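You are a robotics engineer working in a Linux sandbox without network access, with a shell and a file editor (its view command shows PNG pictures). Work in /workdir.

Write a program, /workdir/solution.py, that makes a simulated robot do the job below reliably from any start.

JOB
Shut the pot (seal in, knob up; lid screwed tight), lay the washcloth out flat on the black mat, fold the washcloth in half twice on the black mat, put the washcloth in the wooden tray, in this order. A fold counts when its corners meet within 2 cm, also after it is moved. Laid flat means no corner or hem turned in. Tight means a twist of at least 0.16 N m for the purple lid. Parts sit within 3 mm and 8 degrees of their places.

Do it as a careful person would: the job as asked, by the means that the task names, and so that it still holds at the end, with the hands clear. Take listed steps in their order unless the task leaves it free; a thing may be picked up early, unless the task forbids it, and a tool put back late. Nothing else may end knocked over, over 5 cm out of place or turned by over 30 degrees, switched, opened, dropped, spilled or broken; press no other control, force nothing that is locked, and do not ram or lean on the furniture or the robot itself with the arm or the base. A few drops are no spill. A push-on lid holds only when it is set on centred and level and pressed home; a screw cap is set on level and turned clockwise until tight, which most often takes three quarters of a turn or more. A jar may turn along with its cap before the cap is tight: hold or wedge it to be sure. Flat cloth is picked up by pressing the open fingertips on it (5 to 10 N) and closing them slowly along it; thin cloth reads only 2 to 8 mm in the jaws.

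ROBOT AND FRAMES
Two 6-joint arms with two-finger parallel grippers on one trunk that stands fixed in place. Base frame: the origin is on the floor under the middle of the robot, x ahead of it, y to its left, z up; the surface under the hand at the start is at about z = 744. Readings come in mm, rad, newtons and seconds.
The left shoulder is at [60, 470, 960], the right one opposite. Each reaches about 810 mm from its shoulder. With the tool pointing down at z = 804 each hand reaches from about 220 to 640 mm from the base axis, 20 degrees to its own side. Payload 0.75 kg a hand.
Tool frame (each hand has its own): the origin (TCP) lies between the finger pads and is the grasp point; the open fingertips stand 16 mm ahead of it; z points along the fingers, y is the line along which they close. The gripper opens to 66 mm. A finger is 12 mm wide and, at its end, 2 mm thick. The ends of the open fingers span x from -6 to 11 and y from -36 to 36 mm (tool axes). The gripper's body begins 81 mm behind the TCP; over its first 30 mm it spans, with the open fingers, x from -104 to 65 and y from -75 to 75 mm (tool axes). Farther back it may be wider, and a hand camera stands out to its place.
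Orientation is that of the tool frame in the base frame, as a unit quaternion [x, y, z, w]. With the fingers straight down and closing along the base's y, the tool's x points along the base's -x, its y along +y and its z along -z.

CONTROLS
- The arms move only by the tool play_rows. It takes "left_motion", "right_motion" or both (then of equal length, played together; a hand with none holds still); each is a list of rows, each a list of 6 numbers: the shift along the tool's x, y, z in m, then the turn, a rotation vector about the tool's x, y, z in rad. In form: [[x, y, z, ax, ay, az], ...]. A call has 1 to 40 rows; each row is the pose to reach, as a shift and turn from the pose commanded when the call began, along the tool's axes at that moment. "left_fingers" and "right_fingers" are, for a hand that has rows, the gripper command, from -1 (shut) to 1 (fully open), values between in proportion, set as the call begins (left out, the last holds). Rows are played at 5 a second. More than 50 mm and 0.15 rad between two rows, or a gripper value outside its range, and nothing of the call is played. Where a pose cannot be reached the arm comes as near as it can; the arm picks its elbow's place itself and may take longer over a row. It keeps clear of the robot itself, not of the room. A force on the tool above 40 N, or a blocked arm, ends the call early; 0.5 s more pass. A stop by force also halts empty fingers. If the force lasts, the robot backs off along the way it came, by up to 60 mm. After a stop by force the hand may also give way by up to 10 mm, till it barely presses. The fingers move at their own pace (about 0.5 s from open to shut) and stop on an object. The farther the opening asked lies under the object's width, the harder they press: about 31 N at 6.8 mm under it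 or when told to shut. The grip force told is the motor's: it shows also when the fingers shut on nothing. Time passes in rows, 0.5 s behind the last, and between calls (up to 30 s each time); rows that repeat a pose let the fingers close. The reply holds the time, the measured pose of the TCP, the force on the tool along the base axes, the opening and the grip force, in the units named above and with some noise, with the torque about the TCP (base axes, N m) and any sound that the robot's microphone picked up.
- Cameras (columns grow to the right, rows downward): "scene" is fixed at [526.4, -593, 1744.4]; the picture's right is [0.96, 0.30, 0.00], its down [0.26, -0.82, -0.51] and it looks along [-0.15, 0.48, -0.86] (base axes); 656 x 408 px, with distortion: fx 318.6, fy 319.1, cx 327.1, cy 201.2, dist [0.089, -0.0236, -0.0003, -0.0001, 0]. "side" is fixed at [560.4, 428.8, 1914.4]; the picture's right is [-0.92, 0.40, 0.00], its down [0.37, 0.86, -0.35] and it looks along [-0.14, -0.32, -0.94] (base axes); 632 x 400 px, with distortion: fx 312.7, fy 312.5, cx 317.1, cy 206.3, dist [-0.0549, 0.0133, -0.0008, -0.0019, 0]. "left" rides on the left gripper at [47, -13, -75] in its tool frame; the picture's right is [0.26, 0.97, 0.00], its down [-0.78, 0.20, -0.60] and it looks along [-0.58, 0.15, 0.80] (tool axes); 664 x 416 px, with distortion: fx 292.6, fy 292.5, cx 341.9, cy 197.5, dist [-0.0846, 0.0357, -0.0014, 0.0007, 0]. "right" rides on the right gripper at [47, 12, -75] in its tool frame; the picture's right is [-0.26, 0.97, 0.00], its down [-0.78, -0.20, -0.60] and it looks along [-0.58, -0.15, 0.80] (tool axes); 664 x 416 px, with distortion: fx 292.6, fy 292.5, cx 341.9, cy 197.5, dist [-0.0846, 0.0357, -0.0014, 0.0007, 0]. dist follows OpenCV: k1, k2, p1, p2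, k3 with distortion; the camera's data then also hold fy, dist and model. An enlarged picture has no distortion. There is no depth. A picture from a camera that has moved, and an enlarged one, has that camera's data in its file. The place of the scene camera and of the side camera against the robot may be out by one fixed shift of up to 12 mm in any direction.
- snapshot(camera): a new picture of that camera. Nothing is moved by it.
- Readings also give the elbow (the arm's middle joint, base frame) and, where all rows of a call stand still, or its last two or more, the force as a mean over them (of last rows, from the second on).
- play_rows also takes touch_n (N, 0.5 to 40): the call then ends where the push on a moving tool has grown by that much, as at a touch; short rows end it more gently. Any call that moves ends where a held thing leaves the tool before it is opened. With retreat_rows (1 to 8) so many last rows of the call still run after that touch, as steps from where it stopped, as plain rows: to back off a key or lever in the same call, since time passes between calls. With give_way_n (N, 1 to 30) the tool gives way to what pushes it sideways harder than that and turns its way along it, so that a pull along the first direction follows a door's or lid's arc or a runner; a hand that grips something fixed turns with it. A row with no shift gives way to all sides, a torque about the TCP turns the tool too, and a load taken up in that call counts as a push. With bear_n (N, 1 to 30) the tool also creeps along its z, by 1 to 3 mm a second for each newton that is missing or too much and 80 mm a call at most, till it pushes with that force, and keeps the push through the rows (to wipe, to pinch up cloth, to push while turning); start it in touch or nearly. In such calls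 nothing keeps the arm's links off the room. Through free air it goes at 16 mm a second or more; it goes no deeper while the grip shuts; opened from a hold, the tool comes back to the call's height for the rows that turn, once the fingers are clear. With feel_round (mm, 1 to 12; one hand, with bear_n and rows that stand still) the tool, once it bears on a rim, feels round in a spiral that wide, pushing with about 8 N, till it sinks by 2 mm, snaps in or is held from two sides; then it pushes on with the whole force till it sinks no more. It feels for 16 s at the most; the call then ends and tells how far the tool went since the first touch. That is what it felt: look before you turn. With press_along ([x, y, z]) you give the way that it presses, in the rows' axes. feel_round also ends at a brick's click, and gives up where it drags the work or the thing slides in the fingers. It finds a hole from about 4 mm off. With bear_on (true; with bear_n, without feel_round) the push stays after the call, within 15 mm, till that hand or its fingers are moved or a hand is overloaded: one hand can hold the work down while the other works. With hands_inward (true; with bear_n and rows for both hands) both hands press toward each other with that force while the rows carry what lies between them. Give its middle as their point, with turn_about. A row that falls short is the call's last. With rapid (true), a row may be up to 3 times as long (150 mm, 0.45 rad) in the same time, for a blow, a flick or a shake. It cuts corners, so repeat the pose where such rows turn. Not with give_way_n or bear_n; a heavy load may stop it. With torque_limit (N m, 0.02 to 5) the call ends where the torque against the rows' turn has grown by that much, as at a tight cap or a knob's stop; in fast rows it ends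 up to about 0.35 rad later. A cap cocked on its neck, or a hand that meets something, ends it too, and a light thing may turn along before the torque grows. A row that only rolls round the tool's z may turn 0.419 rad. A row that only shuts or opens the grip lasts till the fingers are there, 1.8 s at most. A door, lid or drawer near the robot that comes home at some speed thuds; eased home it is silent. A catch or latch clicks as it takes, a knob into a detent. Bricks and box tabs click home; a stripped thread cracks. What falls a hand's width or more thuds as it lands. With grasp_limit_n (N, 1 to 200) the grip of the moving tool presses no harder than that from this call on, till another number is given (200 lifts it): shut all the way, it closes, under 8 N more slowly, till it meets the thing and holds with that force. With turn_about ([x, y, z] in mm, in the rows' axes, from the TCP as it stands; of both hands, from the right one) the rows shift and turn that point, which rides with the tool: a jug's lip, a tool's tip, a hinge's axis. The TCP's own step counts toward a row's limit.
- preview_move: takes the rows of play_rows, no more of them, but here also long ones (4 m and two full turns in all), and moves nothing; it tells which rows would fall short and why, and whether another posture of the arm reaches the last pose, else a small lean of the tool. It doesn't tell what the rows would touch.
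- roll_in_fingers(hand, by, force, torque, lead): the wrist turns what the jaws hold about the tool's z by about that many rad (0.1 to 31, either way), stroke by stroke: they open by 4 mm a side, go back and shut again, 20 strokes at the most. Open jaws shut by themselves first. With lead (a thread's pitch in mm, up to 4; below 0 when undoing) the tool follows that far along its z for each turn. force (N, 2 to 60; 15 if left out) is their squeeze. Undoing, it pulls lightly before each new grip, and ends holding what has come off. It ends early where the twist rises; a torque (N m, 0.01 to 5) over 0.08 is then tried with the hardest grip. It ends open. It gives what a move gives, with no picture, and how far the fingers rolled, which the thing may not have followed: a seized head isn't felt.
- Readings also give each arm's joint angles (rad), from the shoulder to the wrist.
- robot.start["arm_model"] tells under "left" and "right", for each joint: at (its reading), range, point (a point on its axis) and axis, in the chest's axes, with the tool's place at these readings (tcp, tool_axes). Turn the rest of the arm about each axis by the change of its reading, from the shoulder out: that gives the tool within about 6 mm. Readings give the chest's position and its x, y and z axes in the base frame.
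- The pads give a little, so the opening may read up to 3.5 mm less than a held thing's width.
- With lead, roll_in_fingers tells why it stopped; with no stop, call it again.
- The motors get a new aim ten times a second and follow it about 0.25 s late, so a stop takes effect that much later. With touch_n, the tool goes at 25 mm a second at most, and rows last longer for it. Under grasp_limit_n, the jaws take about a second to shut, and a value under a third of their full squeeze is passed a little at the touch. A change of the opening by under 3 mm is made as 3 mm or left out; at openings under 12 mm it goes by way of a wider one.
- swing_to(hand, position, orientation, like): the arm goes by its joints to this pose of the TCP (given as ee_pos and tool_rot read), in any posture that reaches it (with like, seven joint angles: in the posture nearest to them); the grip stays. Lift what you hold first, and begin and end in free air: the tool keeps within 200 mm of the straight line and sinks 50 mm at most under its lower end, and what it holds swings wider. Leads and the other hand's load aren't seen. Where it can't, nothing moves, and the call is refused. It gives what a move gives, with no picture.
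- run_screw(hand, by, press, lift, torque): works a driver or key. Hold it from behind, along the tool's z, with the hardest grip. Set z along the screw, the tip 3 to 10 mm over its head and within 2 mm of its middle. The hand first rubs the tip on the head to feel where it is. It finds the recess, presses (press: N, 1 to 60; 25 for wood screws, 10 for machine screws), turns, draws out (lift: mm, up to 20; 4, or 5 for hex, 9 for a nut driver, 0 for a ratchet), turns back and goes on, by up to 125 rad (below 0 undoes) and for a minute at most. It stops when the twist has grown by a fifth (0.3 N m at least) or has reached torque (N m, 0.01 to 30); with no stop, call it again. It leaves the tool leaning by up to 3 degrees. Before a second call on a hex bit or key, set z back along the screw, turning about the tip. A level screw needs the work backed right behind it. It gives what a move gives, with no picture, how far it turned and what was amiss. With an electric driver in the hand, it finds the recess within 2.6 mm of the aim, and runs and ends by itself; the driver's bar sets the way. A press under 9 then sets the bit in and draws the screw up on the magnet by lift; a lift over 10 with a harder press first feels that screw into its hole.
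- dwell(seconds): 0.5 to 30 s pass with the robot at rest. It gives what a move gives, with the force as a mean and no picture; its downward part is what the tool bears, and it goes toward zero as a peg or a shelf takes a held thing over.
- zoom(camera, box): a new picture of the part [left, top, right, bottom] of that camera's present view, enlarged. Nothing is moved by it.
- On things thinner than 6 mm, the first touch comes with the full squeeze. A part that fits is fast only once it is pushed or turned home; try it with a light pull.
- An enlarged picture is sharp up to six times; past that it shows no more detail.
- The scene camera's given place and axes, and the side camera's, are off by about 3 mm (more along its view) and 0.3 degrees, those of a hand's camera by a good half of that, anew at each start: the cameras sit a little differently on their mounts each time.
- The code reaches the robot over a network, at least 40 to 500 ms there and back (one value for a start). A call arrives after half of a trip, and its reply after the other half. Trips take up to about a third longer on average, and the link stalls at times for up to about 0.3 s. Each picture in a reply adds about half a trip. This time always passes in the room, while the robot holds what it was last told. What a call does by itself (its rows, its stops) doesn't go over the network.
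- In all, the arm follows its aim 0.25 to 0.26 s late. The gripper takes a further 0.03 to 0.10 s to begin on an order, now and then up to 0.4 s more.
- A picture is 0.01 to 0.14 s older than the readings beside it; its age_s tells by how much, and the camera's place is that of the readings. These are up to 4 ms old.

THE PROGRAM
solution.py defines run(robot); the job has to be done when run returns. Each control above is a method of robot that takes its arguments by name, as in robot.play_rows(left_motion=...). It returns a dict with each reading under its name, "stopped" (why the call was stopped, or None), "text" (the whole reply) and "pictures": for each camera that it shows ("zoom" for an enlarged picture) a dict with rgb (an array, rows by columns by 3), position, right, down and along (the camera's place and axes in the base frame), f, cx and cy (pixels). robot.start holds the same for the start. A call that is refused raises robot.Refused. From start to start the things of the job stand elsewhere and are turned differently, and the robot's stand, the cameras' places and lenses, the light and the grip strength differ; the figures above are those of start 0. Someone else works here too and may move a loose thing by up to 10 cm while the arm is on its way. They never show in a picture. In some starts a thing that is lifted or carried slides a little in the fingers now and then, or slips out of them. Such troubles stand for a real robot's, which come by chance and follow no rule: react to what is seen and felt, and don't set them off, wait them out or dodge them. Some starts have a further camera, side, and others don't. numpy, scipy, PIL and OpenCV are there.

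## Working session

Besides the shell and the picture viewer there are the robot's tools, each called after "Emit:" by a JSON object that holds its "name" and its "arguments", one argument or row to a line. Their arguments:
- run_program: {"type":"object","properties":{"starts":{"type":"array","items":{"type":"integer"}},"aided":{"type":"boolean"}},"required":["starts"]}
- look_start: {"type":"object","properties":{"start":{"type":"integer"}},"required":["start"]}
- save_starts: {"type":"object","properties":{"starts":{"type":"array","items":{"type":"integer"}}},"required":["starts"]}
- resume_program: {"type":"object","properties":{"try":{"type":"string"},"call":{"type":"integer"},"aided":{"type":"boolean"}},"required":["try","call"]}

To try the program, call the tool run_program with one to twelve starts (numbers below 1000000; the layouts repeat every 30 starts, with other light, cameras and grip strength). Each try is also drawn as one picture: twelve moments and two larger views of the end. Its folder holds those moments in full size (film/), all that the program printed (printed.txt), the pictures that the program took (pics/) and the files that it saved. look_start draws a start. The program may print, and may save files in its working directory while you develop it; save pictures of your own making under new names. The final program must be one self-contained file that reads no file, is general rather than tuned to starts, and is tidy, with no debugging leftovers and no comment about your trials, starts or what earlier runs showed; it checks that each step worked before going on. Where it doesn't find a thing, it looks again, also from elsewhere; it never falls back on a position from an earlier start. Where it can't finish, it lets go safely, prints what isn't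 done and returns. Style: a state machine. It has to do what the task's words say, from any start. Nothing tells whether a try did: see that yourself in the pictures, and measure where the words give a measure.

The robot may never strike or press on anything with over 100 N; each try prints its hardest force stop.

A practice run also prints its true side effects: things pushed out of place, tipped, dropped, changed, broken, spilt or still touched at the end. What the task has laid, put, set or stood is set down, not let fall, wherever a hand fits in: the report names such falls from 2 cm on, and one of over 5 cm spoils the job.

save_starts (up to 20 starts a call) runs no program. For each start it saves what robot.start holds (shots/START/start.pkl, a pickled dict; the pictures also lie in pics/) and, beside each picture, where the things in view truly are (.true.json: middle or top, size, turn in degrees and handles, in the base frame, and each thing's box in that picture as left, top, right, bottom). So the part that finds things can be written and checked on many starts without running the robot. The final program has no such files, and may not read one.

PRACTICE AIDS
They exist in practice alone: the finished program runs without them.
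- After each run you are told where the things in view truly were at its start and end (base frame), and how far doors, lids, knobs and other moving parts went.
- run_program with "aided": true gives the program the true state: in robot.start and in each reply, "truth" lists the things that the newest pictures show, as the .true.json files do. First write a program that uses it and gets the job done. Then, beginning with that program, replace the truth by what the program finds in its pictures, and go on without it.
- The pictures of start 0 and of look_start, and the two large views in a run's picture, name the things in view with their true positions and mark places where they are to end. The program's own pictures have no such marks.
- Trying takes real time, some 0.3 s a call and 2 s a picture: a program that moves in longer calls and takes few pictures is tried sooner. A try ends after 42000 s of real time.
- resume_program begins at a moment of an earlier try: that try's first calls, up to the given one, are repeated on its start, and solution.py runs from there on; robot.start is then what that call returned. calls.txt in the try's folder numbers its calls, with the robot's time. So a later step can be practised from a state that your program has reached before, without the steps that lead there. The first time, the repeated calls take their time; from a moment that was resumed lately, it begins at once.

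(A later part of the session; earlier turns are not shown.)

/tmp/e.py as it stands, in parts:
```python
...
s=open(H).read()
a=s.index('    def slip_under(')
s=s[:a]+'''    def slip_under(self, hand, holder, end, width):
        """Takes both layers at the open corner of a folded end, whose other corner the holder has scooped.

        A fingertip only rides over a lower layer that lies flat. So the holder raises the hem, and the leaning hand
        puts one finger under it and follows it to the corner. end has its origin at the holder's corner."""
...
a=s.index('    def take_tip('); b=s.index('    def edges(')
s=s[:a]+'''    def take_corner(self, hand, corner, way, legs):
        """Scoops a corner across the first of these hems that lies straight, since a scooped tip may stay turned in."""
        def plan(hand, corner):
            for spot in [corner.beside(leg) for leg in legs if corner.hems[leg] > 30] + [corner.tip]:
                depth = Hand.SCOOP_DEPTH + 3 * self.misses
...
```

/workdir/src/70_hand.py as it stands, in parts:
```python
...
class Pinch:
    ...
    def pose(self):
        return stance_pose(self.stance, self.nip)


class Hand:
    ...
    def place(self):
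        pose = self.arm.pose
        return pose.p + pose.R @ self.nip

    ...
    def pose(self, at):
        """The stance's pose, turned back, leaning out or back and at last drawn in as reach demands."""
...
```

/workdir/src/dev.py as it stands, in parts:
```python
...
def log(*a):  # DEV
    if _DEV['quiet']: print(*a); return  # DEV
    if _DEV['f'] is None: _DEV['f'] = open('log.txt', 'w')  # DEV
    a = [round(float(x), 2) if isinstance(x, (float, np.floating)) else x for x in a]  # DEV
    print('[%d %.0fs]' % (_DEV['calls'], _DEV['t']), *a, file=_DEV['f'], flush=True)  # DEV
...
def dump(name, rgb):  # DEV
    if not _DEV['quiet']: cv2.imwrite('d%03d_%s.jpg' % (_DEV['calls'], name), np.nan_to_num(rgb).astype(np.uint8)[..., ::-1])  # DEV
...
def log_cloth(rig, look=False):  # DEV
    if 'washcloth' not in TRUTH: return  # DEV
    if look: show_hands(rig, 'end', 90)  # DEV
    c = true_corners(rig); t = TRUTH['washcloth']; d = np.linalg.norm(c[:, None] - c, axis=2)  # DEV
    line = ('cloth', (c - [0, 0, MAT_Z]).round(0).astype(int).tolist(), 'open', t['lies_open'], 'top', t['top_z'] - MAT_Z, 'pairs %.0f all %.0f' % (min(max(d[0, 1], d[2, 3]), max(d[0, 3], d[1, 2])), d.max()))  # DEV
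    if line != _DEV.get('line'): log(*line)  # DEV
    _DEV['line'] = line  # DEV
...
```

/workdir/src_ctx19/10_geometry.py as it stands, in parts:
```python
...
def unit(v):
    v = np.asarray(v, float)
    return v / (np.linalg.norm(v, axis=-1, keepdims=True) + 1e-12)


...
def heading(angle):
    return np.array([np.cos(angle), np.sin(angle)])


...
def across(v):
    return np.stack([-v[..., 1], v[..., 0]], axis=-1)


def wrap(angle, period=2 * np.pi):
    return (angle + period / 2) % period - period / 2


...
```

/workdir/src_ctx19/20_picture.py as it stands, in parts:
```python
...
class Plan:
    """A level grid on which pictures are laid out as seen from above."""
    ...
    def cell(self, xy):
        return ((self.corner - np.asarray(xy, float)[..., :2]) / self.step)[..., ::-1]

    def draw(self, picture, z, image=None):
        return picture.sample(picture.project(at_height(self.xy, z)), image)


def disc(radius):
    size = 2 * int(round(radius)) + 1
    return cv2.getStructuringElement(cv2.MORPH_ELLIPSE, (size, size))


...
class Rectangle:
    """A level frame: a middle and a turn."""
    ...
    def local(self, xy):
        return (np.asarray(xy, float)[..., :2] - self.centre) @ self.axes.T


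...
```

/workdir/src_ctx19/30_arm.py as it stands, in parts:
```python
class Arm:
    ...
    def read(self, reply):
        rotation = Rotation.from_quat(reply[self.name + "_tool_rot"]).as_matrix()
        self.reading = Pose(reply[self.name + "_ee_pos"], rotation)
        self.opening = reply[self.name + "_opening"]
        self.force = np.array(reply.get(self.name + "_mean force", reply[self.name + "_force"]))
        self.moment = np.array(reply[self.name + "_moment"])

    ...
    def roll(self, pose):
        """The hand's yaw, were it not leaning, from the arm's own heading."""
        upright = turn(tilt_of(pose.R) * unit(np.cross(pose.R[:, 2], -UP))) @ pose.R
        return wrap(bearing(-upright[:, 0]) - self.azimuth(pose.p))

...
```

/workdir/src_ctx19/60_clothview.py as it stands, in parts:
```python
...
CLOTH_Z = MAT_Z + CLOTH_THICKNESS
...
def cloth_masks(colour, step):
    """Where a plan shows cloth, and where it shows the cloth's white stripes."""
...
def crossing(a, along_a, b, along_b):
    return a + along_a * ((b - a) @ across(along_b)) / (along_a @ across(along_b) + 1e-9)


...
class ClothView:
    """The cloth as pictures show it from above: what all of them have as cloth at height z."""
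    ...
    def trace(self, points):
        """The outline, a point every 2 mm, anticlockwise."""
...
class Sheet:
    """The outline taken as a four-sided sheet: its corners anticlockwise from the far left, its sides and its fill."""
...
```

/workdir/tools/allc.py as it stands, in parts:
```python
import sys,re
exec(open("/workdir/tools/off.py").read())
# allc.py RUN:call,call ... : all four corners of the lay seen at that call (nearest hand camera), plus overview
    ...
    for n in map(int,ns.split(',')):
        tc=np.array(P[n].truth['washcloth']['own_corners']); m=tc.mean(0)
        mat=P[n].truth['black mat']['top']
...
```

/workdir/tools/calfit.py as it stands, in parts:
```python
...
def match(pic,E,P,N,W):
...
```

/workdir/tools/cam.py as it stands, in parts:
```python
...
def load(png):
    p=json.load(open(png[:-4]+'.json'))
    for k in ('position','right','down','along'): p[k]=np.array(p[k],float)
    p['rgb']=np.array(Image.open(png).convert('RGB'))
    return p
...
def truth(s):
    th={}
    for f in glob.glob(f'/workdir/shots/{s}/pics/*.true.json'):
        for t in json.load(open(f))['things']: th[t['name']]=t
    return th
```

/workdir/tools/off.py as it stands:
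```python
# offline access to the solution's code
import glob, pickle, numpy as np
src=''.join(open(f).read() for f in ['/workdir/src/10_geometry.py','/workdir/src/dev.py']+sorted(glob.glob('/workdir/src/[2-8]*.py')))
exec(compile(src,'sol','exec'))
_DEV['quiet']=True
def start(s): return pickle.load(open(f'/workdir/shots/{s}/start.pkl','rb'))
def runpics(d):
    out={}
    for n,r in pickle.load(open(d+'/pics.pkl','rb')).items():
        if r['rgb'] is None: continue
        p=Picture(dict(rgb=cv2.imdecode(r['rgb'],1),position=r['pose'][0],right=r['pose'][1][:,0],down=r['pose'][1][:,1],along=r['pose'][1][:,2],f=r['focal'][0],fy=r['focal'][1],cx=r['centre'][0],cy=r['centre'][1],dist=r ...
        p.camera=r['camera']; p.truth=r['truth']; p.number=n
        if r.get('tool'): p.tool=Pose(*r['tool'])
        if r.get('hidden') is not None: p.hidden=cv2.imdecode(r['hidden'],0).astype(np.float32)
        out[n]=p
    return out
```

```bash
cd /workdir && for r in 18 19; do awk '/STATE find_cloth/{p=1} p' runs/168_start$r/log.txt | grep -v "checkp\|view area\|carried\|told\|  T \|landed" | cut -c1-175 | awk '{k=$0; sub(/^\[[^]]*\] /,"",k); if(k!=p)print; p=k}' | grep -v "^.*cloth \[\[" | head -100; echo; done
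```

```text
[106 170s] STATE find_cloth 1
[112 177s] sheet [581.3 402.5] sides [156.7 218.3 131.6 165.4] fill 0.910 gaps [18.1  6.8 24.5  1.1] shown 1.0 turn 35.94 scores [0.0, 0.1, 0.0, 0.0]
[112 177s] STATE judge_cloth 1
[113 179s] STATE trail 1
[117 185s]   close look left [517.5 367. ] [-2.3 -0.8] err [-19.9 -65.6]
[120 195s]   shut left 4.1 moved [6.8 3.  1.2] roll 2.63 [-2.4  0.2 10.9]
[125 207s] HANG left 296.0 ('true', 287, 'held at', array([ 69., 163., 237., 289.]))
[128 220s] STATE stretch 1
[134 230s]   close look right [326.  -16.6] [-1.1 -5.7] err [-0.3 -0.1]
[137 236s]   shut right 1.7 moved [-4.8  9.7  0.6] roll 3.1 [-4.8 -6.9 10.6]
[147 257s]   close look left [416.3  58.3] [-1.9  0.2] err [-0.8 -0.3]
[150 262s]   shut left 3.4 moved [ 0.8 -0.7  4.1] roll 3.58 [-0.4 -1.8  8.7]
[151 262s] STATE lay 1
[161 288s] sheet [478.    2.6] sides [293.1 276.  285.  288.8] fill 1.016 gaps [0.9 0.6 5.1 9.2] shown 1.0 turn -0.6 scores [0.6, 0.6, 0.1, 0.8]
[161 288s] STATE judge_cloth 2
[164 294s]   close look left [624.2 143. ] [0.2 0.5] err [-1.8  1.7]
[165 294s]   close look right [ 620.8 -145.7] [ 1.1 -8.8] err [ 4.8 -2.4]
[168 301s]   shut left 1.9 moved [-5.8 -5.3  0.5] roll -5.4 [ 7.4 -3.6  5.2]
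[168 301s]   shut right 1.9 moved [-6.4  5.9  1.3] roll -7.04 [7.2 4.  4.9]
[170 301s] STATE lay 2
[172 308s]    stopped: stopped in row 23 (left hand): the held thing left the tool; the commanded pose is now the measured one
[172 308s] TROUBLE lay the cloth slipped or the hand was stopped
[179 323s] STATE find_cloth 2
[186 332s] sheet [548.7 -75. ] sides [211.5 139.  246.3  58.8] fill 1.207 gaps [2.7 3.  1.7 0.8] shown 1.0 turn -2.05 scores [0.0, 0.0, -0.0, 0.0]
[186 332s] STATE judge_cloth 3
[187 334s] STATE trail 2
[191 341s]   close look left [520.5   0.1] [-0.4  2.3] err [88.  38.6]
[194 347s]   shut left 2.0 moved [ 0.8 -7.5  1.6] roll 2.82 [-5.8  6.6  8.8]
[199 358s] HANG left 284.0 ('true', 289, 'held at', array([ 92., 183., 240., 289.]))
[204 373s] STATE find_cloth 3
[211 381s] sheet [466.5  52. ] sides [ 91.5 297.5 111.3 214.9] fill 1.319 gaps [ 3.1 11.9  1.9  5.2] shown 1.0 turn -40.14 scores [0.0, 0.0, 0.0, 0.0]
[211 381s] STATE judge_cloth 4
[212 384s] STATE trail 3
[216 391s]   close look left [496.5 166.2] [-0.7  0.7] err [-42.4  -8.9]
[219 402s]   shut left 7.3 moved [ 4.6 -0.5  1.3] roll 2.05 [-7.9  6.9 15.2]
[224 413s] HANG left 344.0 ('true', 351, 'held at', array([ 34., 228., 262., 352.]))
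[227 425s] STATE stretch 2
[233 436s]   close look right [337.5 -83.2] [3.2 1.9] err [-1.5 -0.1]
[236 441s]   shut right 2.7 moved [1.2 4.4 1.1] roll 2.8 [-4.9 -8.6 13.6]
[246 463s]   close look left [413.9  33.9] [0.2 3.3] err [-1.  -3.6]
[249 469s]   shut left 2.2 moved [8.1 3.3 1.6] roll 3.01 [-2.9  2.8 10.4]
[250 469s] STATE lay 3
[260 493s] sheet [468.3  17.9] sides [270.1 278.  286.1 285.8] fill 1.044 gaps [0.4 1.6 3.6 8.1] shown 1.0 turn 1.04 scores [0.6, 0.0, -0.3, 0.5]
[260 493s] STATE judge_cloth 5
[263 500s]   close look left [617.4 158.1] [-6.8 -8.3] err [ 5.4 -7.1]
[264 500s] TROUBLE judge_cloth from close by the cloth does not look as it did
[265 500s] STATE find_cloth 4
[272 510s] sheet [467.3  15.9] sides [274.8 268.7 285.7 286.4] fill 1.047 gaps [0.8 6.  3.3 8.2] shown 1.0 turn 1.8 scores [0.6, 0.0, -0.2, 0.4]
[272 510s] STATE judge_cloth 6
[275 516s]   close look left [614.  165.8] [ -4.1 -13.4] err [ 4.7 -4.4]
[276 516s] TROUBLE judge_cloth from close by the cloth does not look as it did
[277 516s] STATE find_cloth 5
[284 526s] sheet [467.1  15.6] sides [276.1 268.6 285.7 287.9] fill 1.042 gaps [2.5 6.6 3.4 8.4] shown 1.0 turn 1.93 scores [0.6, 0.0, -0.2, 0.4]
[284 526s] STATE judge_cloth 7
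[287 532s]   close look left [606.1 159.5] [ 3.8 -7.5] err [ 4.8 -4.8]
[288 532s] TROUBLE judge_cloth from close by the cloth does not look as it did
[289 532s] STATE find_cloth 6
[296 542s] sheet [467.3  15.6] sides [276.1 268.5 286.7 286.3] fill 1.043 gaps [1.1 6.5 3.5 8.7] shown 1.0 turn 1.19 scores [0.5, 0.0, -0.2, 0.4]
[296 542s] STATE judge_cloth 8
[297 544s] STATE trail 4
[301 552s]   close look left [535.  156.1] [0.8 0.1] err [-69.4  -0.7]
[304 558s]   shut left 4.6 moved [3.  0.2 2. ] roll 2.49 [-6.   5.7 14.2]
[309 568s] HANG left 362.0 ('true', 357, 'held at', array([ 43., 200., 300., 365.]))
[312 582s] STATE stretch 3
[318 591s]   close look right [284.9  25.3] [ 0.6 -2.4] err [-2.6 -1.9]
[321 596s]   shut right 1.7 moved [2.  5.7 0. ] roll 3.05 [-4.  -8.1  9. ]
[331 618s]   close look left [422.1 -30. ] [-0.7  1.5] err [-1.7 -1.3]
[334 624s]   shut left 1.9 moved [7.2 3.6 2.3] roll 2.06 [ 5.4 -6.7  6.8]
[335 624s] STATE lay 4
[346 660s] sheet [477.1  23.1] sides [278.5 292.7 293.5 269.2] fill 1.031 gaps [4.2 1.8 0.8 5.9] shown 1.0 turn 2.19 scores [0.1, 0.0, 1.0, 0.0]
[346 660s] STATE judge_cloth 9
[349 666s] TROUBLE judge_cloth from close by the cloth does not look as it did
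[350 666s] STATE find_cloth 7
[357 675s] sheet [475.4  19.9] sides [289.3 281.1 296.8 265.3] fill 1.031 gaps [4.2 9.6 1.4 5.7] shown 1.0 turn 2.95 scores [0.2, 1.0, 1.0, 0.0]
[357 675s] STATE judge_cloth 10
[360 681s] TROUBLE judge_cloth from close by the cloth does not look as it did
[361 681s] STATE find_cloth 8
[368 690s] sheet [475.3  20.2] sides [288.5 281.3 296.5 265.1] fill 1.032 gaps [3.8 9.3 1.4 5.9] shown 1.0 turn 2.99 scores [0.2, 1.0, 1.0, 0.0]
[368 690s] STATE judge_cloth 11
[371 696s] TROUBLE judge_cloth from close by the cloth does not look as it did
[372 696s] STATE find_cloth 9
[379 705s] sheet [474.9  19.9] sides [288.8 280.4 296.4 266. ] fill 1.031 gaps [3.8 9.1 1.6 6.3] shown 1.0 turn 2.59 scores [0.1, 1.0, 1.0, 0.0]
[379 705s] STATE judge_cloth 12
[380 708s] STATE trail 5
[384 714s]   close look right [ 414.6 -132.7] [ 0.1 -8.2] err [80.5  4.3]
[387 720s]   shut right 0.0 moved [4.2 2.9 0.8] roll 2.65 [-3.6 -5.5 10.2]
[392 725s] TROUBLE trail from close by the cloth does not look as it did
[393 725s] STATE find_cloth 10
[400 733s] sheet [480.3  19.4] sides [286.9 283.3 275.7 264.8] fill 1.028 gaps [4.6 8.2 6.2 5.1] shown 1.0 turn 3.15 scores [0.0, 1.0, 0.0, 0.0]
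[400 733s] STATE judge_cloth 13
[403 739s] TROUBLE judge_cloth from close by the cloth does not look as it did
[404 739s] STATE find_cloth 11
[411 748s] sheet [480.2  19.2] sides [287.2 282.3 275.1 266. ] fill 1.031 gaps [4.1 8.  5.6 5.2] shown 1.0 turn 3.28 scores [0.1, 1.0, 0.0, 0.0]
[411 748s] STATE judge_cloth 14
[414 754s] TROUBLE judge_cloth from close by the cloth does not look as it did
[415 754s] STATE find_cloth 12
[422 764s] sheet [480.  20.] sides [286.9 284.  274.5 265.1] fill 1.031 gaps [4.2 8.9 5.7 4.3] shown 1.0 turn 3.24 scores [0.0, 1.0, 0.0, 0.0]
[422 764s] STATE judge_cloth 15
[422 764s] HALT judge_cloth
[422 764s] real seconds 1935.83

[101 161s] STATE find_cloth 1
[107 167s] sheet [552.7 324.3] sides [184.4 176.  182.8  82.3] fill 1.290 gaps [1.9 1.4 1.1 1.4] shown 1.0 turn -27.89 scores [0.0, 0.0, 0.0, 0.0]
[107 167s] STATE judge_cloth 1
[108 168s] STATE trail 1
[112 174s]   close look left [451.6 409.3] [-3.9  2.8] err [-50.8 -52.3]
[115 180s]   shut left 1.9 moved [ 7.  -3.2 -0.1] roll 2.7 [-6.4  2.  12.1]
[120 193s] HANG left 352.0 ('true', 342, 'held at', array([ 60., 186., 287., 349.]))
[123 206s] STATE stretch 1
[129 214s]   close look right [384.1 -90.2] [2.4 0.8] err [-3.  -3.9]
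[132 224s]   shut right 7.1 moved [ 5.8 -1.6  0.8] roll 3.0 [-3.7 -3.5 11.1]
[142 244s]   close look left [388.8  -0.7] [-3.1  1.3] err [-0.8 -0.9]
[145 250s]   shut left 1.9 moved [7.4 3.8 7.9] roll 3.26 [ 5.4 -7.6  8.4]
[146 250s] STATE lay 1
[157 276s] sheet [478.7  -5.1] sides [291.8 291.8 296.7 288.8] fill 0.983 gaps [2.2 0.5 9.  1. ] shown 1.0 turn -3.65 scores [0.4, 0.9, 0.8, 0.3]
[157 276s] STATE judge_cloth 2
[160 281s]   close look left [344.8 148.1] [-6.   3.8] err [-1.7  0.4]
[161 281s]   close look right [ 318.8 -142.6] [-3.9  0.8] err [-6.6 -4.3]
[164 287s]   shut left 1.7 moved [ 2.7 -2.9  1.2] roll 3.05 [-5.5  3.7 11.9]
[164 287s]   shut right 1.3 moved [ 3.9 -1.4  0.6] roll 3.19 [-5.1 -4.1 10.7]
[166 287s] STATE lay 2
[176 307s] sheet [486.2   3.2] sides [278.  287.5 295.1 288.7] fill 1.019 gaps [1.4 3.1 0.6 1.3] shown 1.0 turn 0.0 scores [0.3, 0.7, 0.9, 0.8]
[176 307s] STATE judge_cloth 3
[179 313s]   close look left [626.8 148.5] [-0.4  8.4] err [-1.1  3.4]
[180 313s]   close look right [ 632.1 -140.1] [-0.6  2.6] err [1.1 4.9]
[183 320s]   shut left 2.1 moved [-7.3 -3.9  0.7] roll -5.69 [-1.8  0.6  4.7]
[183 320s]   shut right 0.0 moved [-6.2  3.8  3.3] roll -8.34 [1.9 0.8 8.2]
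[189 325s]   close look right [ 631.6 -137.6] [-2.8  2.1] err [5.3 1.1]
[192 331s]   shut right 1.7 moved [-5.7  8.5  2.7] roll -7.71 [6.8 3.4 4.8]
[193 331s] STATE lay 3
[203 351s] sheet [468.6  -2.7] sides [261.8 290.1 260.7 291.5] fill 0.999 gaps [4.1 1.5 1.7 1.8] shown 1.0 turn 1.17 scores [0.9, -0.1, -0.0, 0.9]
[203 351s] STATE judge_cloth 4
[206 357s]   close look left [595.8 148.9] [-1.2 -5.2] err [ 1.1 -4.8]
[207 357s]   close look right [ 609.7 -147. ] [-3.5  5.4] err [1.7 2.9]
[210 363s]   shut left 1.7 moved [-6.3 -4.5  1.1] roll 0.48 [ 9.3 -4.9  3.1]
[210 363s]   shut right 1.9 moved [-6.9  4.5  2.8] roll -5.42 [4.8 2.2 6.4]
[212 363s] STATE lay 4
[222 384s] sheet [466.7  -5.2] sides [288.9 281.9 284.8 291.4] fill 1.008 gaps [6.6 1.4 6.9 1.8] shown 1.0 turn 0.0 scores [0.4, 0.9, 0.9, 0.1]
[222 384s] STATE judge_cloth 5
[223 386s] STATE trail 2
[227 393s]   close look left [326.5  63.1] [-5.  -0.2] err [ -3.1 -75.6]
[230 398s]   shut left 1.9 moved [ 2.8 -2.9  1.9] roll 2.69 [-4.3  4.5 12.2]
[235 408s] HANG left 344.0 ('true', 341, 'held at', array([ 78., 168., 293., 342.]))
[238 421s] STATE stretch 2
[244 430s]   close look right [308.2 -31.5] [2.1 0.7] err [-0.2 -3.3]
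[247 435s]   shut right 5.5 moved [1.3 6.1 2.7] roll 2.7 [ -6.8 -10.9  16.4]
[257 456s]   close look left [404.8   1.1] [0. 0.] err [-4.7 10.6]
[260 462s]   shut left 2.3 moved [ 4.2 -0.1  2.2] roll 3.02 [-5.4  5.4  6.8]
[261 462s] STATE lay 5
[272 494s] sheet [466.8  14.4] sides [280.6 272.  227.2 195.9] fill 0.986 gaps [ 1.9  6.2 25.   0.4] shown 1.0 turn -9.88 scores [1.0, 0.0, 0.0, 0.9]
[272 494s] STATE judge_cloth 6
[273 496s] STATE trail 3
[277 503s]   close look left [541.  127.5] [0.8 5.5] err [-71.7  18.5]
[280 509s]   shut left 8.2 moved [ 1.6 -1.9  1.6] roll 2.66 [-5.2  4.7  9.3]
[285 518s] HANG left 356.0 ('true', 350, 'held at', array([ 65., 199., 290., 354.]))
[288 532s] STATE stretch 3
[294 540s]   close look right [346.7 -51.1] [2.6 0.7] err [1.7 0.1]
[297 545s]   shut right 1.9 moved [2.7 0.2 0.6] roll 3.09 [-5.5 -6.  11.6]
[305 562s] TROUBLE stretch no second corner trails
[308 566s] STATE find_cloth 2
[315 574s] sheet [525.5  18.1] sides [189.4 106.  273.2 349.9] fill 1.116 gaps [ 0.5  1.5  2.5 25. ] shown 1.0 turn 0.53 scores [0.0, 0.0, 0.0, 0.0]
[315 574s] STATE judge_cloth 7
[316 576s] STATE trail 4
[320 583s]   close look right [ 621.7 -134.6] [ 6.1 -0.5] err [20.2 54.4]
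[321 588s] TROUBLE trail the hand did not get to the cloth
[322 588s] STATE find_cloth 3
[329 599s] sheet [527.4  18.9] sides [181.8 113.9 270.  350.4] fill 1.119 gaps [ 0.8  0.8  0.8 25. ] shown 1.0 turn 0.53 scores [0.0, 0.0, 0.0, 0.0]
[329 599s] STATE judge_cloth 8
[330 601s] STATE trail 5
[334 609s]   close look right [ 559.1 -149.3] [0.7 1.6] err [-47.7  41.7]
[337 615s]   shut right 2.5 moved [6.5 5.8 2.5] roll 2.89 [-6.3 -4.7 10.4]
[342 627s] HANG right 364.0 ('true', 371, 'held at', array([ 37., 215., 270., 371.]))
[345 640s] STATE stretch 4
[351 649s]   close look left [340.1  62.1] [-1.6 -2.8] err [-1.  -1.3]
[354 654s]   shut left 1.9 moved [ 4.6 -6.1  3.1] roll 3.64 [-1.6 -0.1  8.1]
[362 671s] TROUBLE stretch no second corner trails
[365 675s] STATE find_cloth 4
[372 683s] sheet [543.6 -40.3] sides [291.2 206.1  89.2 406.3] fill 1.099 gaps [17.8  5.2  1.  25. ] shown 1.0 turn 2.3 scores [0.0, 0.0, 0.0, 0.0]
[372 683s] STATE judge_cloth 9
[373 685s] STATE trail 6
[377 693s]   close look left [578.1 165.2] [-5.1  5.7] err [-32.4 -21.5]
[378 696s] TROUBLE trail the hand did not get to the cloth
[379 696s] STATE find_cloth 5
[386 706s] sheet [545.1 -43.5] sides [291.3 197.4 119.3 427.2] fill 1.029 gaps [18.6  4.7  1.2 21.7] shown 1.0 turn 2.38 scores [0.0, 0.0, 0.0, 0.0]
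[386 706s] STATE judge_cloth 10
[387 708s] STATE trail 7
[391 715s]   close look left [548.3 144.7] [-1.2  1.6] err [-58.3 -46.2]
[394 720s]   shut left 2.1 moved [ 6.3 -4.3  1.7] roll 2.71 [-1.1  1.5 10.1]
[399 732s] HANG left 348.0 ('true', 351, 'held at', array([ 54., 198., 268., 352.]))
[402 744s] STATE stretch 5
[408 753s]   close look right [343.5 -53. ] [-5.3 -2.5] err [-0.3 -0. ]
[411 758s]   shut right 1.9 moved [5.7 5.8 4.4] roll 3.53 [-2.4 -2.2 11.3]
[419 774s] TROUBLE stretch the cloth is out of reach
[422 778s] STATE find_cloth 6
[422 778s] HALT find_cloth
[422 778s] real seconds 2309.8
```

```bash
cd /workdir && python3 tools/allc.py 168_start18:161,260,346 168_start19:157,176,203,222
```

```text
(no output)
```

View /workdir/viz/a.png

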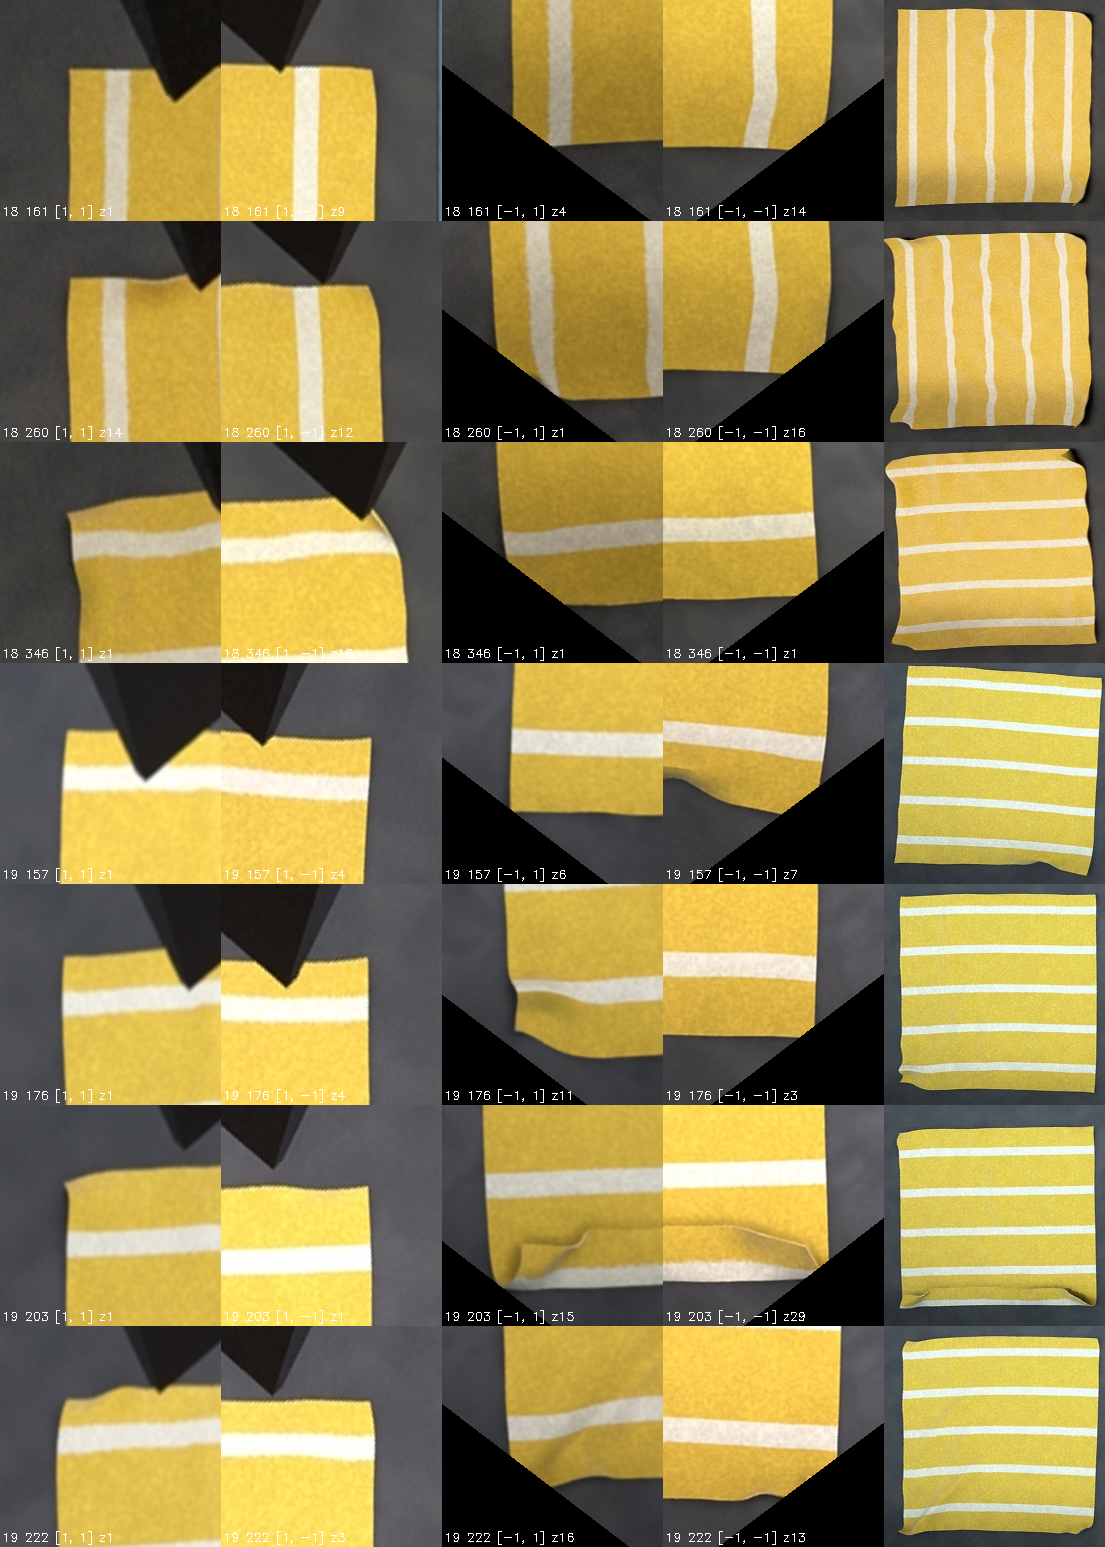

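```bash
cd /workdir && cat tools/off.py; cat tools/lays.py | head -40; ls runs | cut -c1-3 | uniq -c | tail -32 | tr '\n' ' '
```

```text
# offline access to the solution's code
import glob, pickle, numpy as np
src=''.join(open(f).read() for f in ['/workdir/src/10_geometry.py','/workdir/src/dev.py']+sorted(glob.glob('/workdir/src/[2-8]*.py')))
exec(compile(src,'sol','exec'))
_DEV['quiet']=True
def start(s): return pickle.load(open(f'/workdir/shots/{s}/start.pkl','rb'))
def runpics(d):
    out={}
    for n,r in pickle.load(open(d+'/pics.pkl','rb')).items():
        if r['rgb'] is None: continue
        p=Picture(dict(rgb=cv2.imdecode(r['rgb'],1),position=r['pose'][0],right=r['pose'][1][:,0],down=r['pose'][1][:,1],along=r['pose'][1][:,2],f=r['focal'][0],fy=r['focal'][1],cx=r['centre'][0],cy=r['centre'][1],dist=r['distortion']),r['table_colour'])
        p.camera=r['camera']; p.truth=r['truth']; p.number=n
        if r.get('tool'): p.tool=Pose(*r['tool'])
        if r.get('hidden') is not None: p.hidden=cv2.imdecode(r['hidden'],0).astype(np.float32)
        out[n]=p
    return out
# true state at the end of each lay: per corner (far-left, near-left, near-right, far-right) shortfall from a fitted square and height
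import sys,glob,re,numpy as np
for d in sorted(sum((glob.glob('/workdir/runs/%s*'%a) for a in sys.argv[1:]),[])):
    state='';cl=None;prev=''
    for l in open(d+'/log.txt'):
        m=re.match(r'\[(\d+) (\d+)s\] (.*)',l)
        if not m: continue
        n,t,x=m.groups()
        if x.startswith('cloth'): cl=x
        if x.startswith('STATE'): prev,state=state,x.split()[1]
        if x.startswith('sheet') and state=='lay':
            k=re.match(r'cloth (\[\[.*\]\]) open ([\d.]+) top ([\d.]+)',cl); c=np.array(eval(k[1]),float)
            if float(k[2])<.85: continue
            mid=c.mean(0); o=[int(np.argmax((c-mid)[:,:2]@v)) for v in([1,1],[-1,1],[-1,-1],[1,-1])]; c=c[o]
            s=np.linalg.norm(c-np.roll(c,-1,0),axis=1); g=re.search(r'gaps \[(.*?)\]',x)[1].split(); sd=re.search(r'sides \[(.*?)\]',x)[1].split()
            print(d.split('/')[-1][4:].ljust(8),n.rjust(3),prev[:3],'o',k[2].ljust(4),'top',k[3][:4].ljust(4),'own',''.join(map(str,o)),'z',c[:,2].astype(int),'sides',s.round().astype(int),'seen',np.array(sd,float).round().astype(int),'gaps',np.array(g,float).round().astype(int),'mid',mid[:2].round().astype(int),'turn',re.search(r'turn (\S+)',x)[1])
      1 142       1 143       1 144       1 145       1 146       1 147       1 148       1 149       1 150       1 151       1 152       1 153       1 154       1 155       1 156       1 157       1 158       1 159       1 160       1 161      12 162       1 163       1 164       1 165       1 166       1 167      12 168       1 169       1 170       1 171       1 172       1 173 
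```

```bash
cd /workdir && cat > tools/flatset.py <<'EOF'
# builds /tmp/flat.pkl: for each look after a lay: plan, per-picture masks/seen/rgb, truth
import sys,re,os
exec(open("/workdir/tools/off.py").read())
out=[]
for d in sorted(sum((glob.glob('/workdir/runs/%s*'%a) for a in sys.argv[1:]),[])):
    if not os.path.exists(d+'/pics.pkl') or not os.path.exists(d+'/log.txt'): continue
    state='';looks=[]
    for l in open(d+'/log.txt'):
        m=re.match(r'\[(\d+) (\d+)s\] (.*)',l)
        if not m: continue
        n,t,x=m.groups()
        if x.startswith('STATE'): state=x.split()[1]
        if (x.startswith('sheet') and state in('lay','groom')): looks.append((int(n),np.array(re.match(r'sheet \[(.*?)\]',x)[1].split(),float)))
        if x.startswith('sheet'): last=(int(n),np.array(re.match(r'sheet \[(.*?)\]',x)[1].split(),float))
        if x.startswith('SEEN'): looks.append(last)
    if not looks: continue
    P=runpics(d)
    for n,mid in looks:
        if any(j not in P for j in (n-2,n-1,n)) or 'washcloth' not in P[n].truth: continue
        t=P[n].truth['washcloth']
        if t['lies_open']<.85: continue
        plan=Plan(mid,200,1.0); ps=[P[j] for j in (n-2,n-1,n)]
        out.append(dict(name=os.path.basename(d).replace('start','')+'@%d'%n,mid=mid,truth=t,seen=np.array([plan.draw(p,CLOTH_Z,p.hidden)<.5 for p in ps]),
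          masks=np.array([cloth_masks(plan.draw(p,CLOTH_Z),1.0)[0] for p in ps]),rgb=[np.nan_to_num(plan.draw(p,CLOTH_Z,p.rgb.astype(np.float32))).astype(np.uint8) for p in ps],eyes=[p.pose.p for p in ps]))
pickle.dump(out,open('/tmp/flat.pkl','wb')); print(len(out))
EOF
python3 tools/flatset.py 162 168 172 173 13 12 2>&1 | tail -3
```

```text
73
```

```bash
cd /workdir && cat > tools/flatev.py <<'EOF'
import sys
exec(open("/workdir/tools/off.py").read())
D=pickle.load(open('/tmp/flat.pkl','rb'))
def outline(mask,plan):
    c=max(cv2.findContours(mask.astype(np.uint8),cv2.RETR_EXTERNAL,cv2.CHAIN_APPROX_NONE)[0],key=cv2.contourArea); return plan.place(c[:,0])
def square(o):
    (cx,cy),_,a=cv2.minAreaRect(o.astype(np.float32)); a=wrap(np.radians(a),np.pi/2); r=Rectangle(np.array([cx,cy]),a); l=r.local(o); lines=[]
    for k in range(4):
        n=heading(k*np.pi/2); pts=o[(l@n>60)&(np.abs(l@across(n))<105)]
        v=cv2.fitLine(pts.astype(np.float32),cv2.DIST_L1,0,.01,.01).ravel(); lines.append((v[2:],v[:2]))
    return np.array([crossing(*lines[k],*lines[(k+1)%4]) for k in range(4)])
rows=[]
for d in D:
    plan=Plan(d['mid'],200,1.0); s,m=d['seen'],d['masks']&d['seen']; tc=np.array(d['truth']['own_corners'])
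    res={}
    for name,mask in (('and',m.any(0)&(m|~s).all(0)),('maj',m.any(0)&(2*m.sum(0)>=s.sum(0))),('or',m.any(0))):
        o=outline(mask,plan); c=square(o); res[name]=(c,np.linalg.norm(c[:,None]-o,axis=2).min(1)*np.array([1 if cv2.pointPolygonTest(o.astype(np.float32),tuple(map(float,p)),False)<0 else -1 for p in c]),np.linalg.norm(c-np.roll(c,-1,0),axis=1))
    c=res['maj'][0]; t=tc-np.r_[tc.mean(0)[:2]-c.mean(0),744]
    d['sides']=res['maj'][2]
    for k in range(4):
        j=np.argmin(np.linalg.norm(t[:,:2]-c[k],axis=1))
        rows.append((res['maj'][1][k],res['and'][1][k],res['or'][1][k],t[j,2],d,k,c[k],plan))
    print(d['name'].ljust(14),d['truth']['lies_open'],'sides',res['maj'][2].round(),'maj',res['maj'][1].round(),'and',res['and'][1].round(),'or',res['or'][1].round()) if len(sys.argv)>3 else 0
rows.sort(key=lambda r:r[0]); print(np.histogram([r[0] for r in rows],[-30,0,3,5,6,7,8,10,12,15,20,99]))
sel=[r for r in rows if float(sys.argv[1])<r[0]<float(sys.argv[2])][:64]; ims=[]
for f,fa,fo,z,d,k,c,plan in sel:
    q=plan.cell(c+.08*(d['mid']-c)).astype(int); j=0 if k<2 else 1
    if d['seen'][j][q[1]-12:q[1]+12,q[0]-12:q[0]+12].mean()<.8 or not d['seen'][j][tuple(plan.cell(c).astype(int)[::-1])]: j=2
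    im=cv2.resize(cv2.getRectSubPix(d['rgb'][j],(64,64),tuple(map(float,q))),(144,144),interpolation=cv2.INTER_CUBIC)
    cv2.putText(im,'%s %d'%(d['name'],k),(1,10),0,.35,(255,60,60)); cv2.putText(im,'m%.0f a%.0f o%.0f z%.0f'%(f,fa,fo,z),(1,140),0,.42,(255,0,0)); ims.append(im)
ims+=[ims[0]*0]*(-len(ims)%8)
cv2.imwrite('/workdir/viz/a.png',np.vstack([np.hstack(ims[i:i+8]) for i in range(0,len(ims),8)])[...,::-1])
EOF
python3 tools/flatev.py 5.5 16
```

```text
(array([23, 82, 67, 24, 19, 11, 24, 17, 20,  4,  1]), array([-30,   0,   3,   5,   6,   7,   8,  10,  12,  15,  20,  99]))
```

View /workdir/viz/a.png

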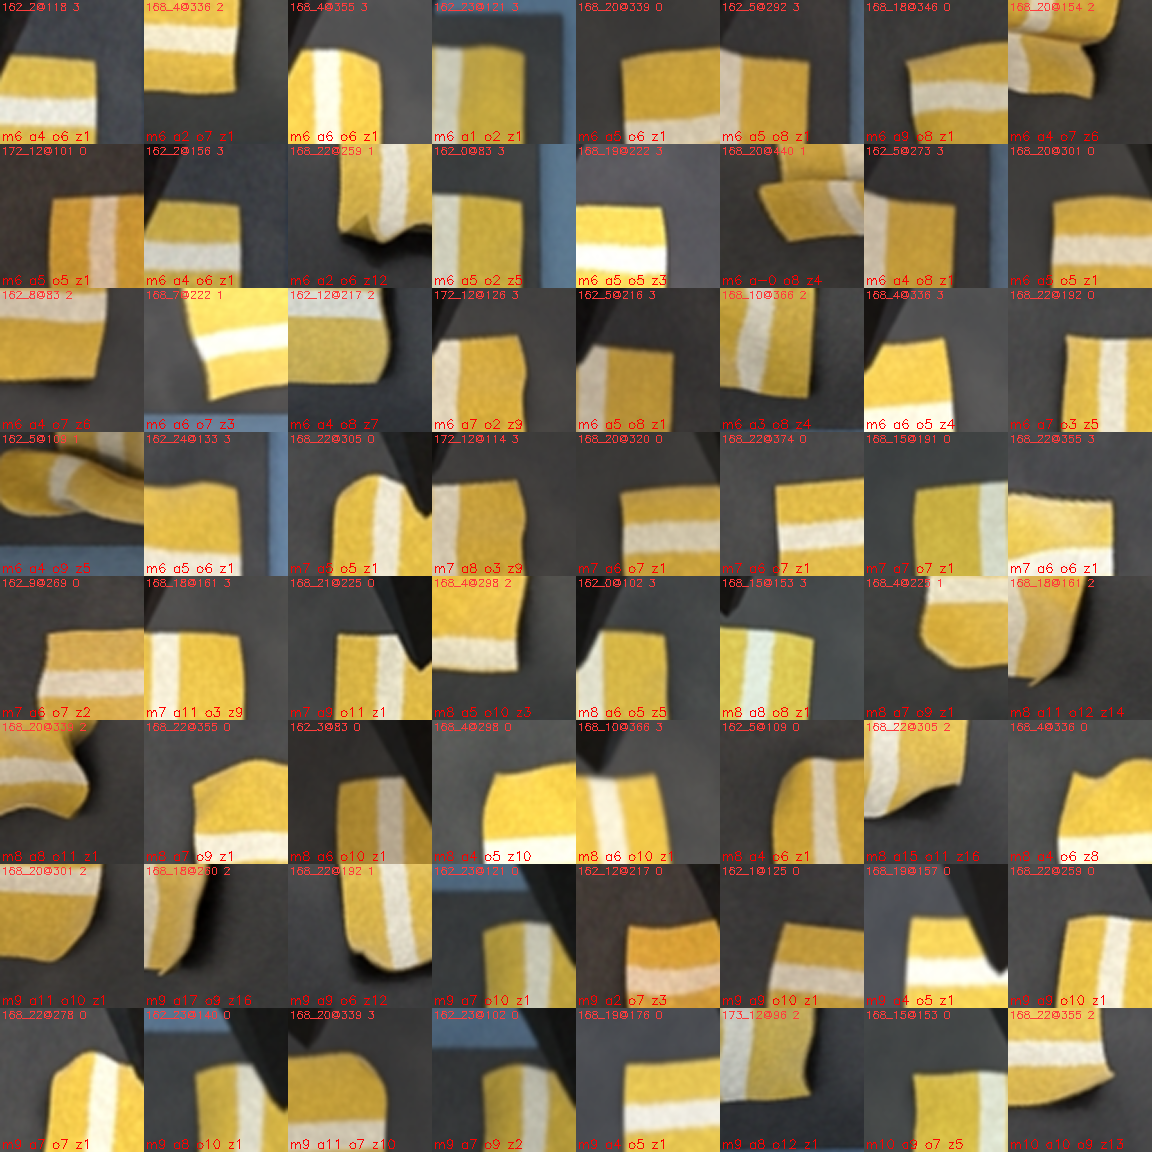

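```bash
cd /workdir && cat > tools/flatev.py <<'EOF'
import sys
exec(open("/workdir/tools/off.py").read())
D=pickle.load(open('/tmp/flat.pkl','rb')); log=lambda *a:None
def view(plan,mask,seen):
    v=ClothView.__new__(ClothView); v.plan=plan; v.stripes=np.zeros(plan.shape,np.float32); v.unseen=cv2.dilate((~seen).astype(np.float32),disc(4))
    c=max(cv2.findContours(mask.astype(np.uint8),cv2.RETR_EXTERNAL,cv2.CHAIN_APPROX_NONE)[0],key=cv2.contourArea); v.area=cv2.contourArea(c)
    v.mask=cv2.drawContours(np.zeros(plan.shape,np.uint8),[c],-1,1,-1)>0; v.middle=plan.xy[v.mask].mean(0); v.trace(plan.place(c[:,0])); return v
def bluntness(v,c):
    # how much broader than a right angle the tip is: chord across the corner 7 mm behind its very end
    near=np.linalg.norm(v.outline-c.place,axis=1)<40
    if not near.any() or v.clear[near].mean()<.8 or not v.clear[np.linalg.norm(v.outline-c.place,axis=1)<20].all(): return np.nan
    o=v.outline[near]; u=unit(v.middle0-c.place); dep=(o-c.place)@u; dep-=dep.min()
    w=(o@across(u))[dep<5]; return np.ptp(w)
rows=[]
for d in D:
    plan=Plan(d['mid'],200,1.0); s,m=d['seen'],d['masks']&d['seen']; tc=np.array(d['truth']['own_corners'])
    v=view(plan,m.any(0)&(m|~s).all(0),s.any(0)); sh=Sheet(v); parts=[view(plan,m[j],s[j]) for j in range(3)]
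    for p in parts: p.middle0=sh.middle
    t=tc-np.r_[tc.mean(0)[:2]-sh.middle,744]
    for k,c in enumerate(sh.corners):
        j=np.argmin(np.linalg.norm(t[:,:2]-c.place,axis=1)); b=[bluntness(p,c) for p in parts]
        rows.append((np.nanmin(b+[99]),b,c.gap,t[j,2],d,k,c.place,plan))
rows.sort(key=lambda r:r[0]); print(np.histogram([r[0] for r in rows],[0,8,10,11,12,13,14,15,16,18,20,25,100]))
sel=[r for r in rows if float(sys.argv[1])<r[0]<float(sys.argv[2])][-64:]; ims=[]
for f,b,fo,z,d,k,c,plan in sel:
    q=plan.cell(c+.08*(d['mid']-c)).astype(int); j=0 if k<2 else 1
    if np.isnan(b[j]): j=1-j
    if np.isnan(b[j]): j=2
    im=cv2.resize(cv2.getRectSubPix(d['rgb'][j],(64,64),tuple(map(float,q))),(144,144),interpolation=cv2.INTER_CUBIC)
    cv2.putText(im,'%s %d'%(d['name'],k),(1,10),0,.35,(255,60,60)); cv2.putText(im,'%.0f %.0f %.0f g%.0f z%.0f'%(*np.nan_to_num(b),fo,z),(1,140),0,.42,(255,0,0)); ims.append(im)
ims+=[ims[0]*0]*(-len(ims)%8)
cv2.imwrite('/workdir/viz/a.png',np.vstack([np.hstack(ims[i:i+8]) for i in range(0,len(ims),8)])[...,::-1])
EOF
python3 tools/flatev.py 5.5 160
```

```text
(array([ 9, 22, 32, 25, 59, 24, 21, 23, 17, 13, 14, 33]), array([  0,   8,  10,  11,  12,  13,  14,  15,  16,  18,  20,  25, 100]))
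```

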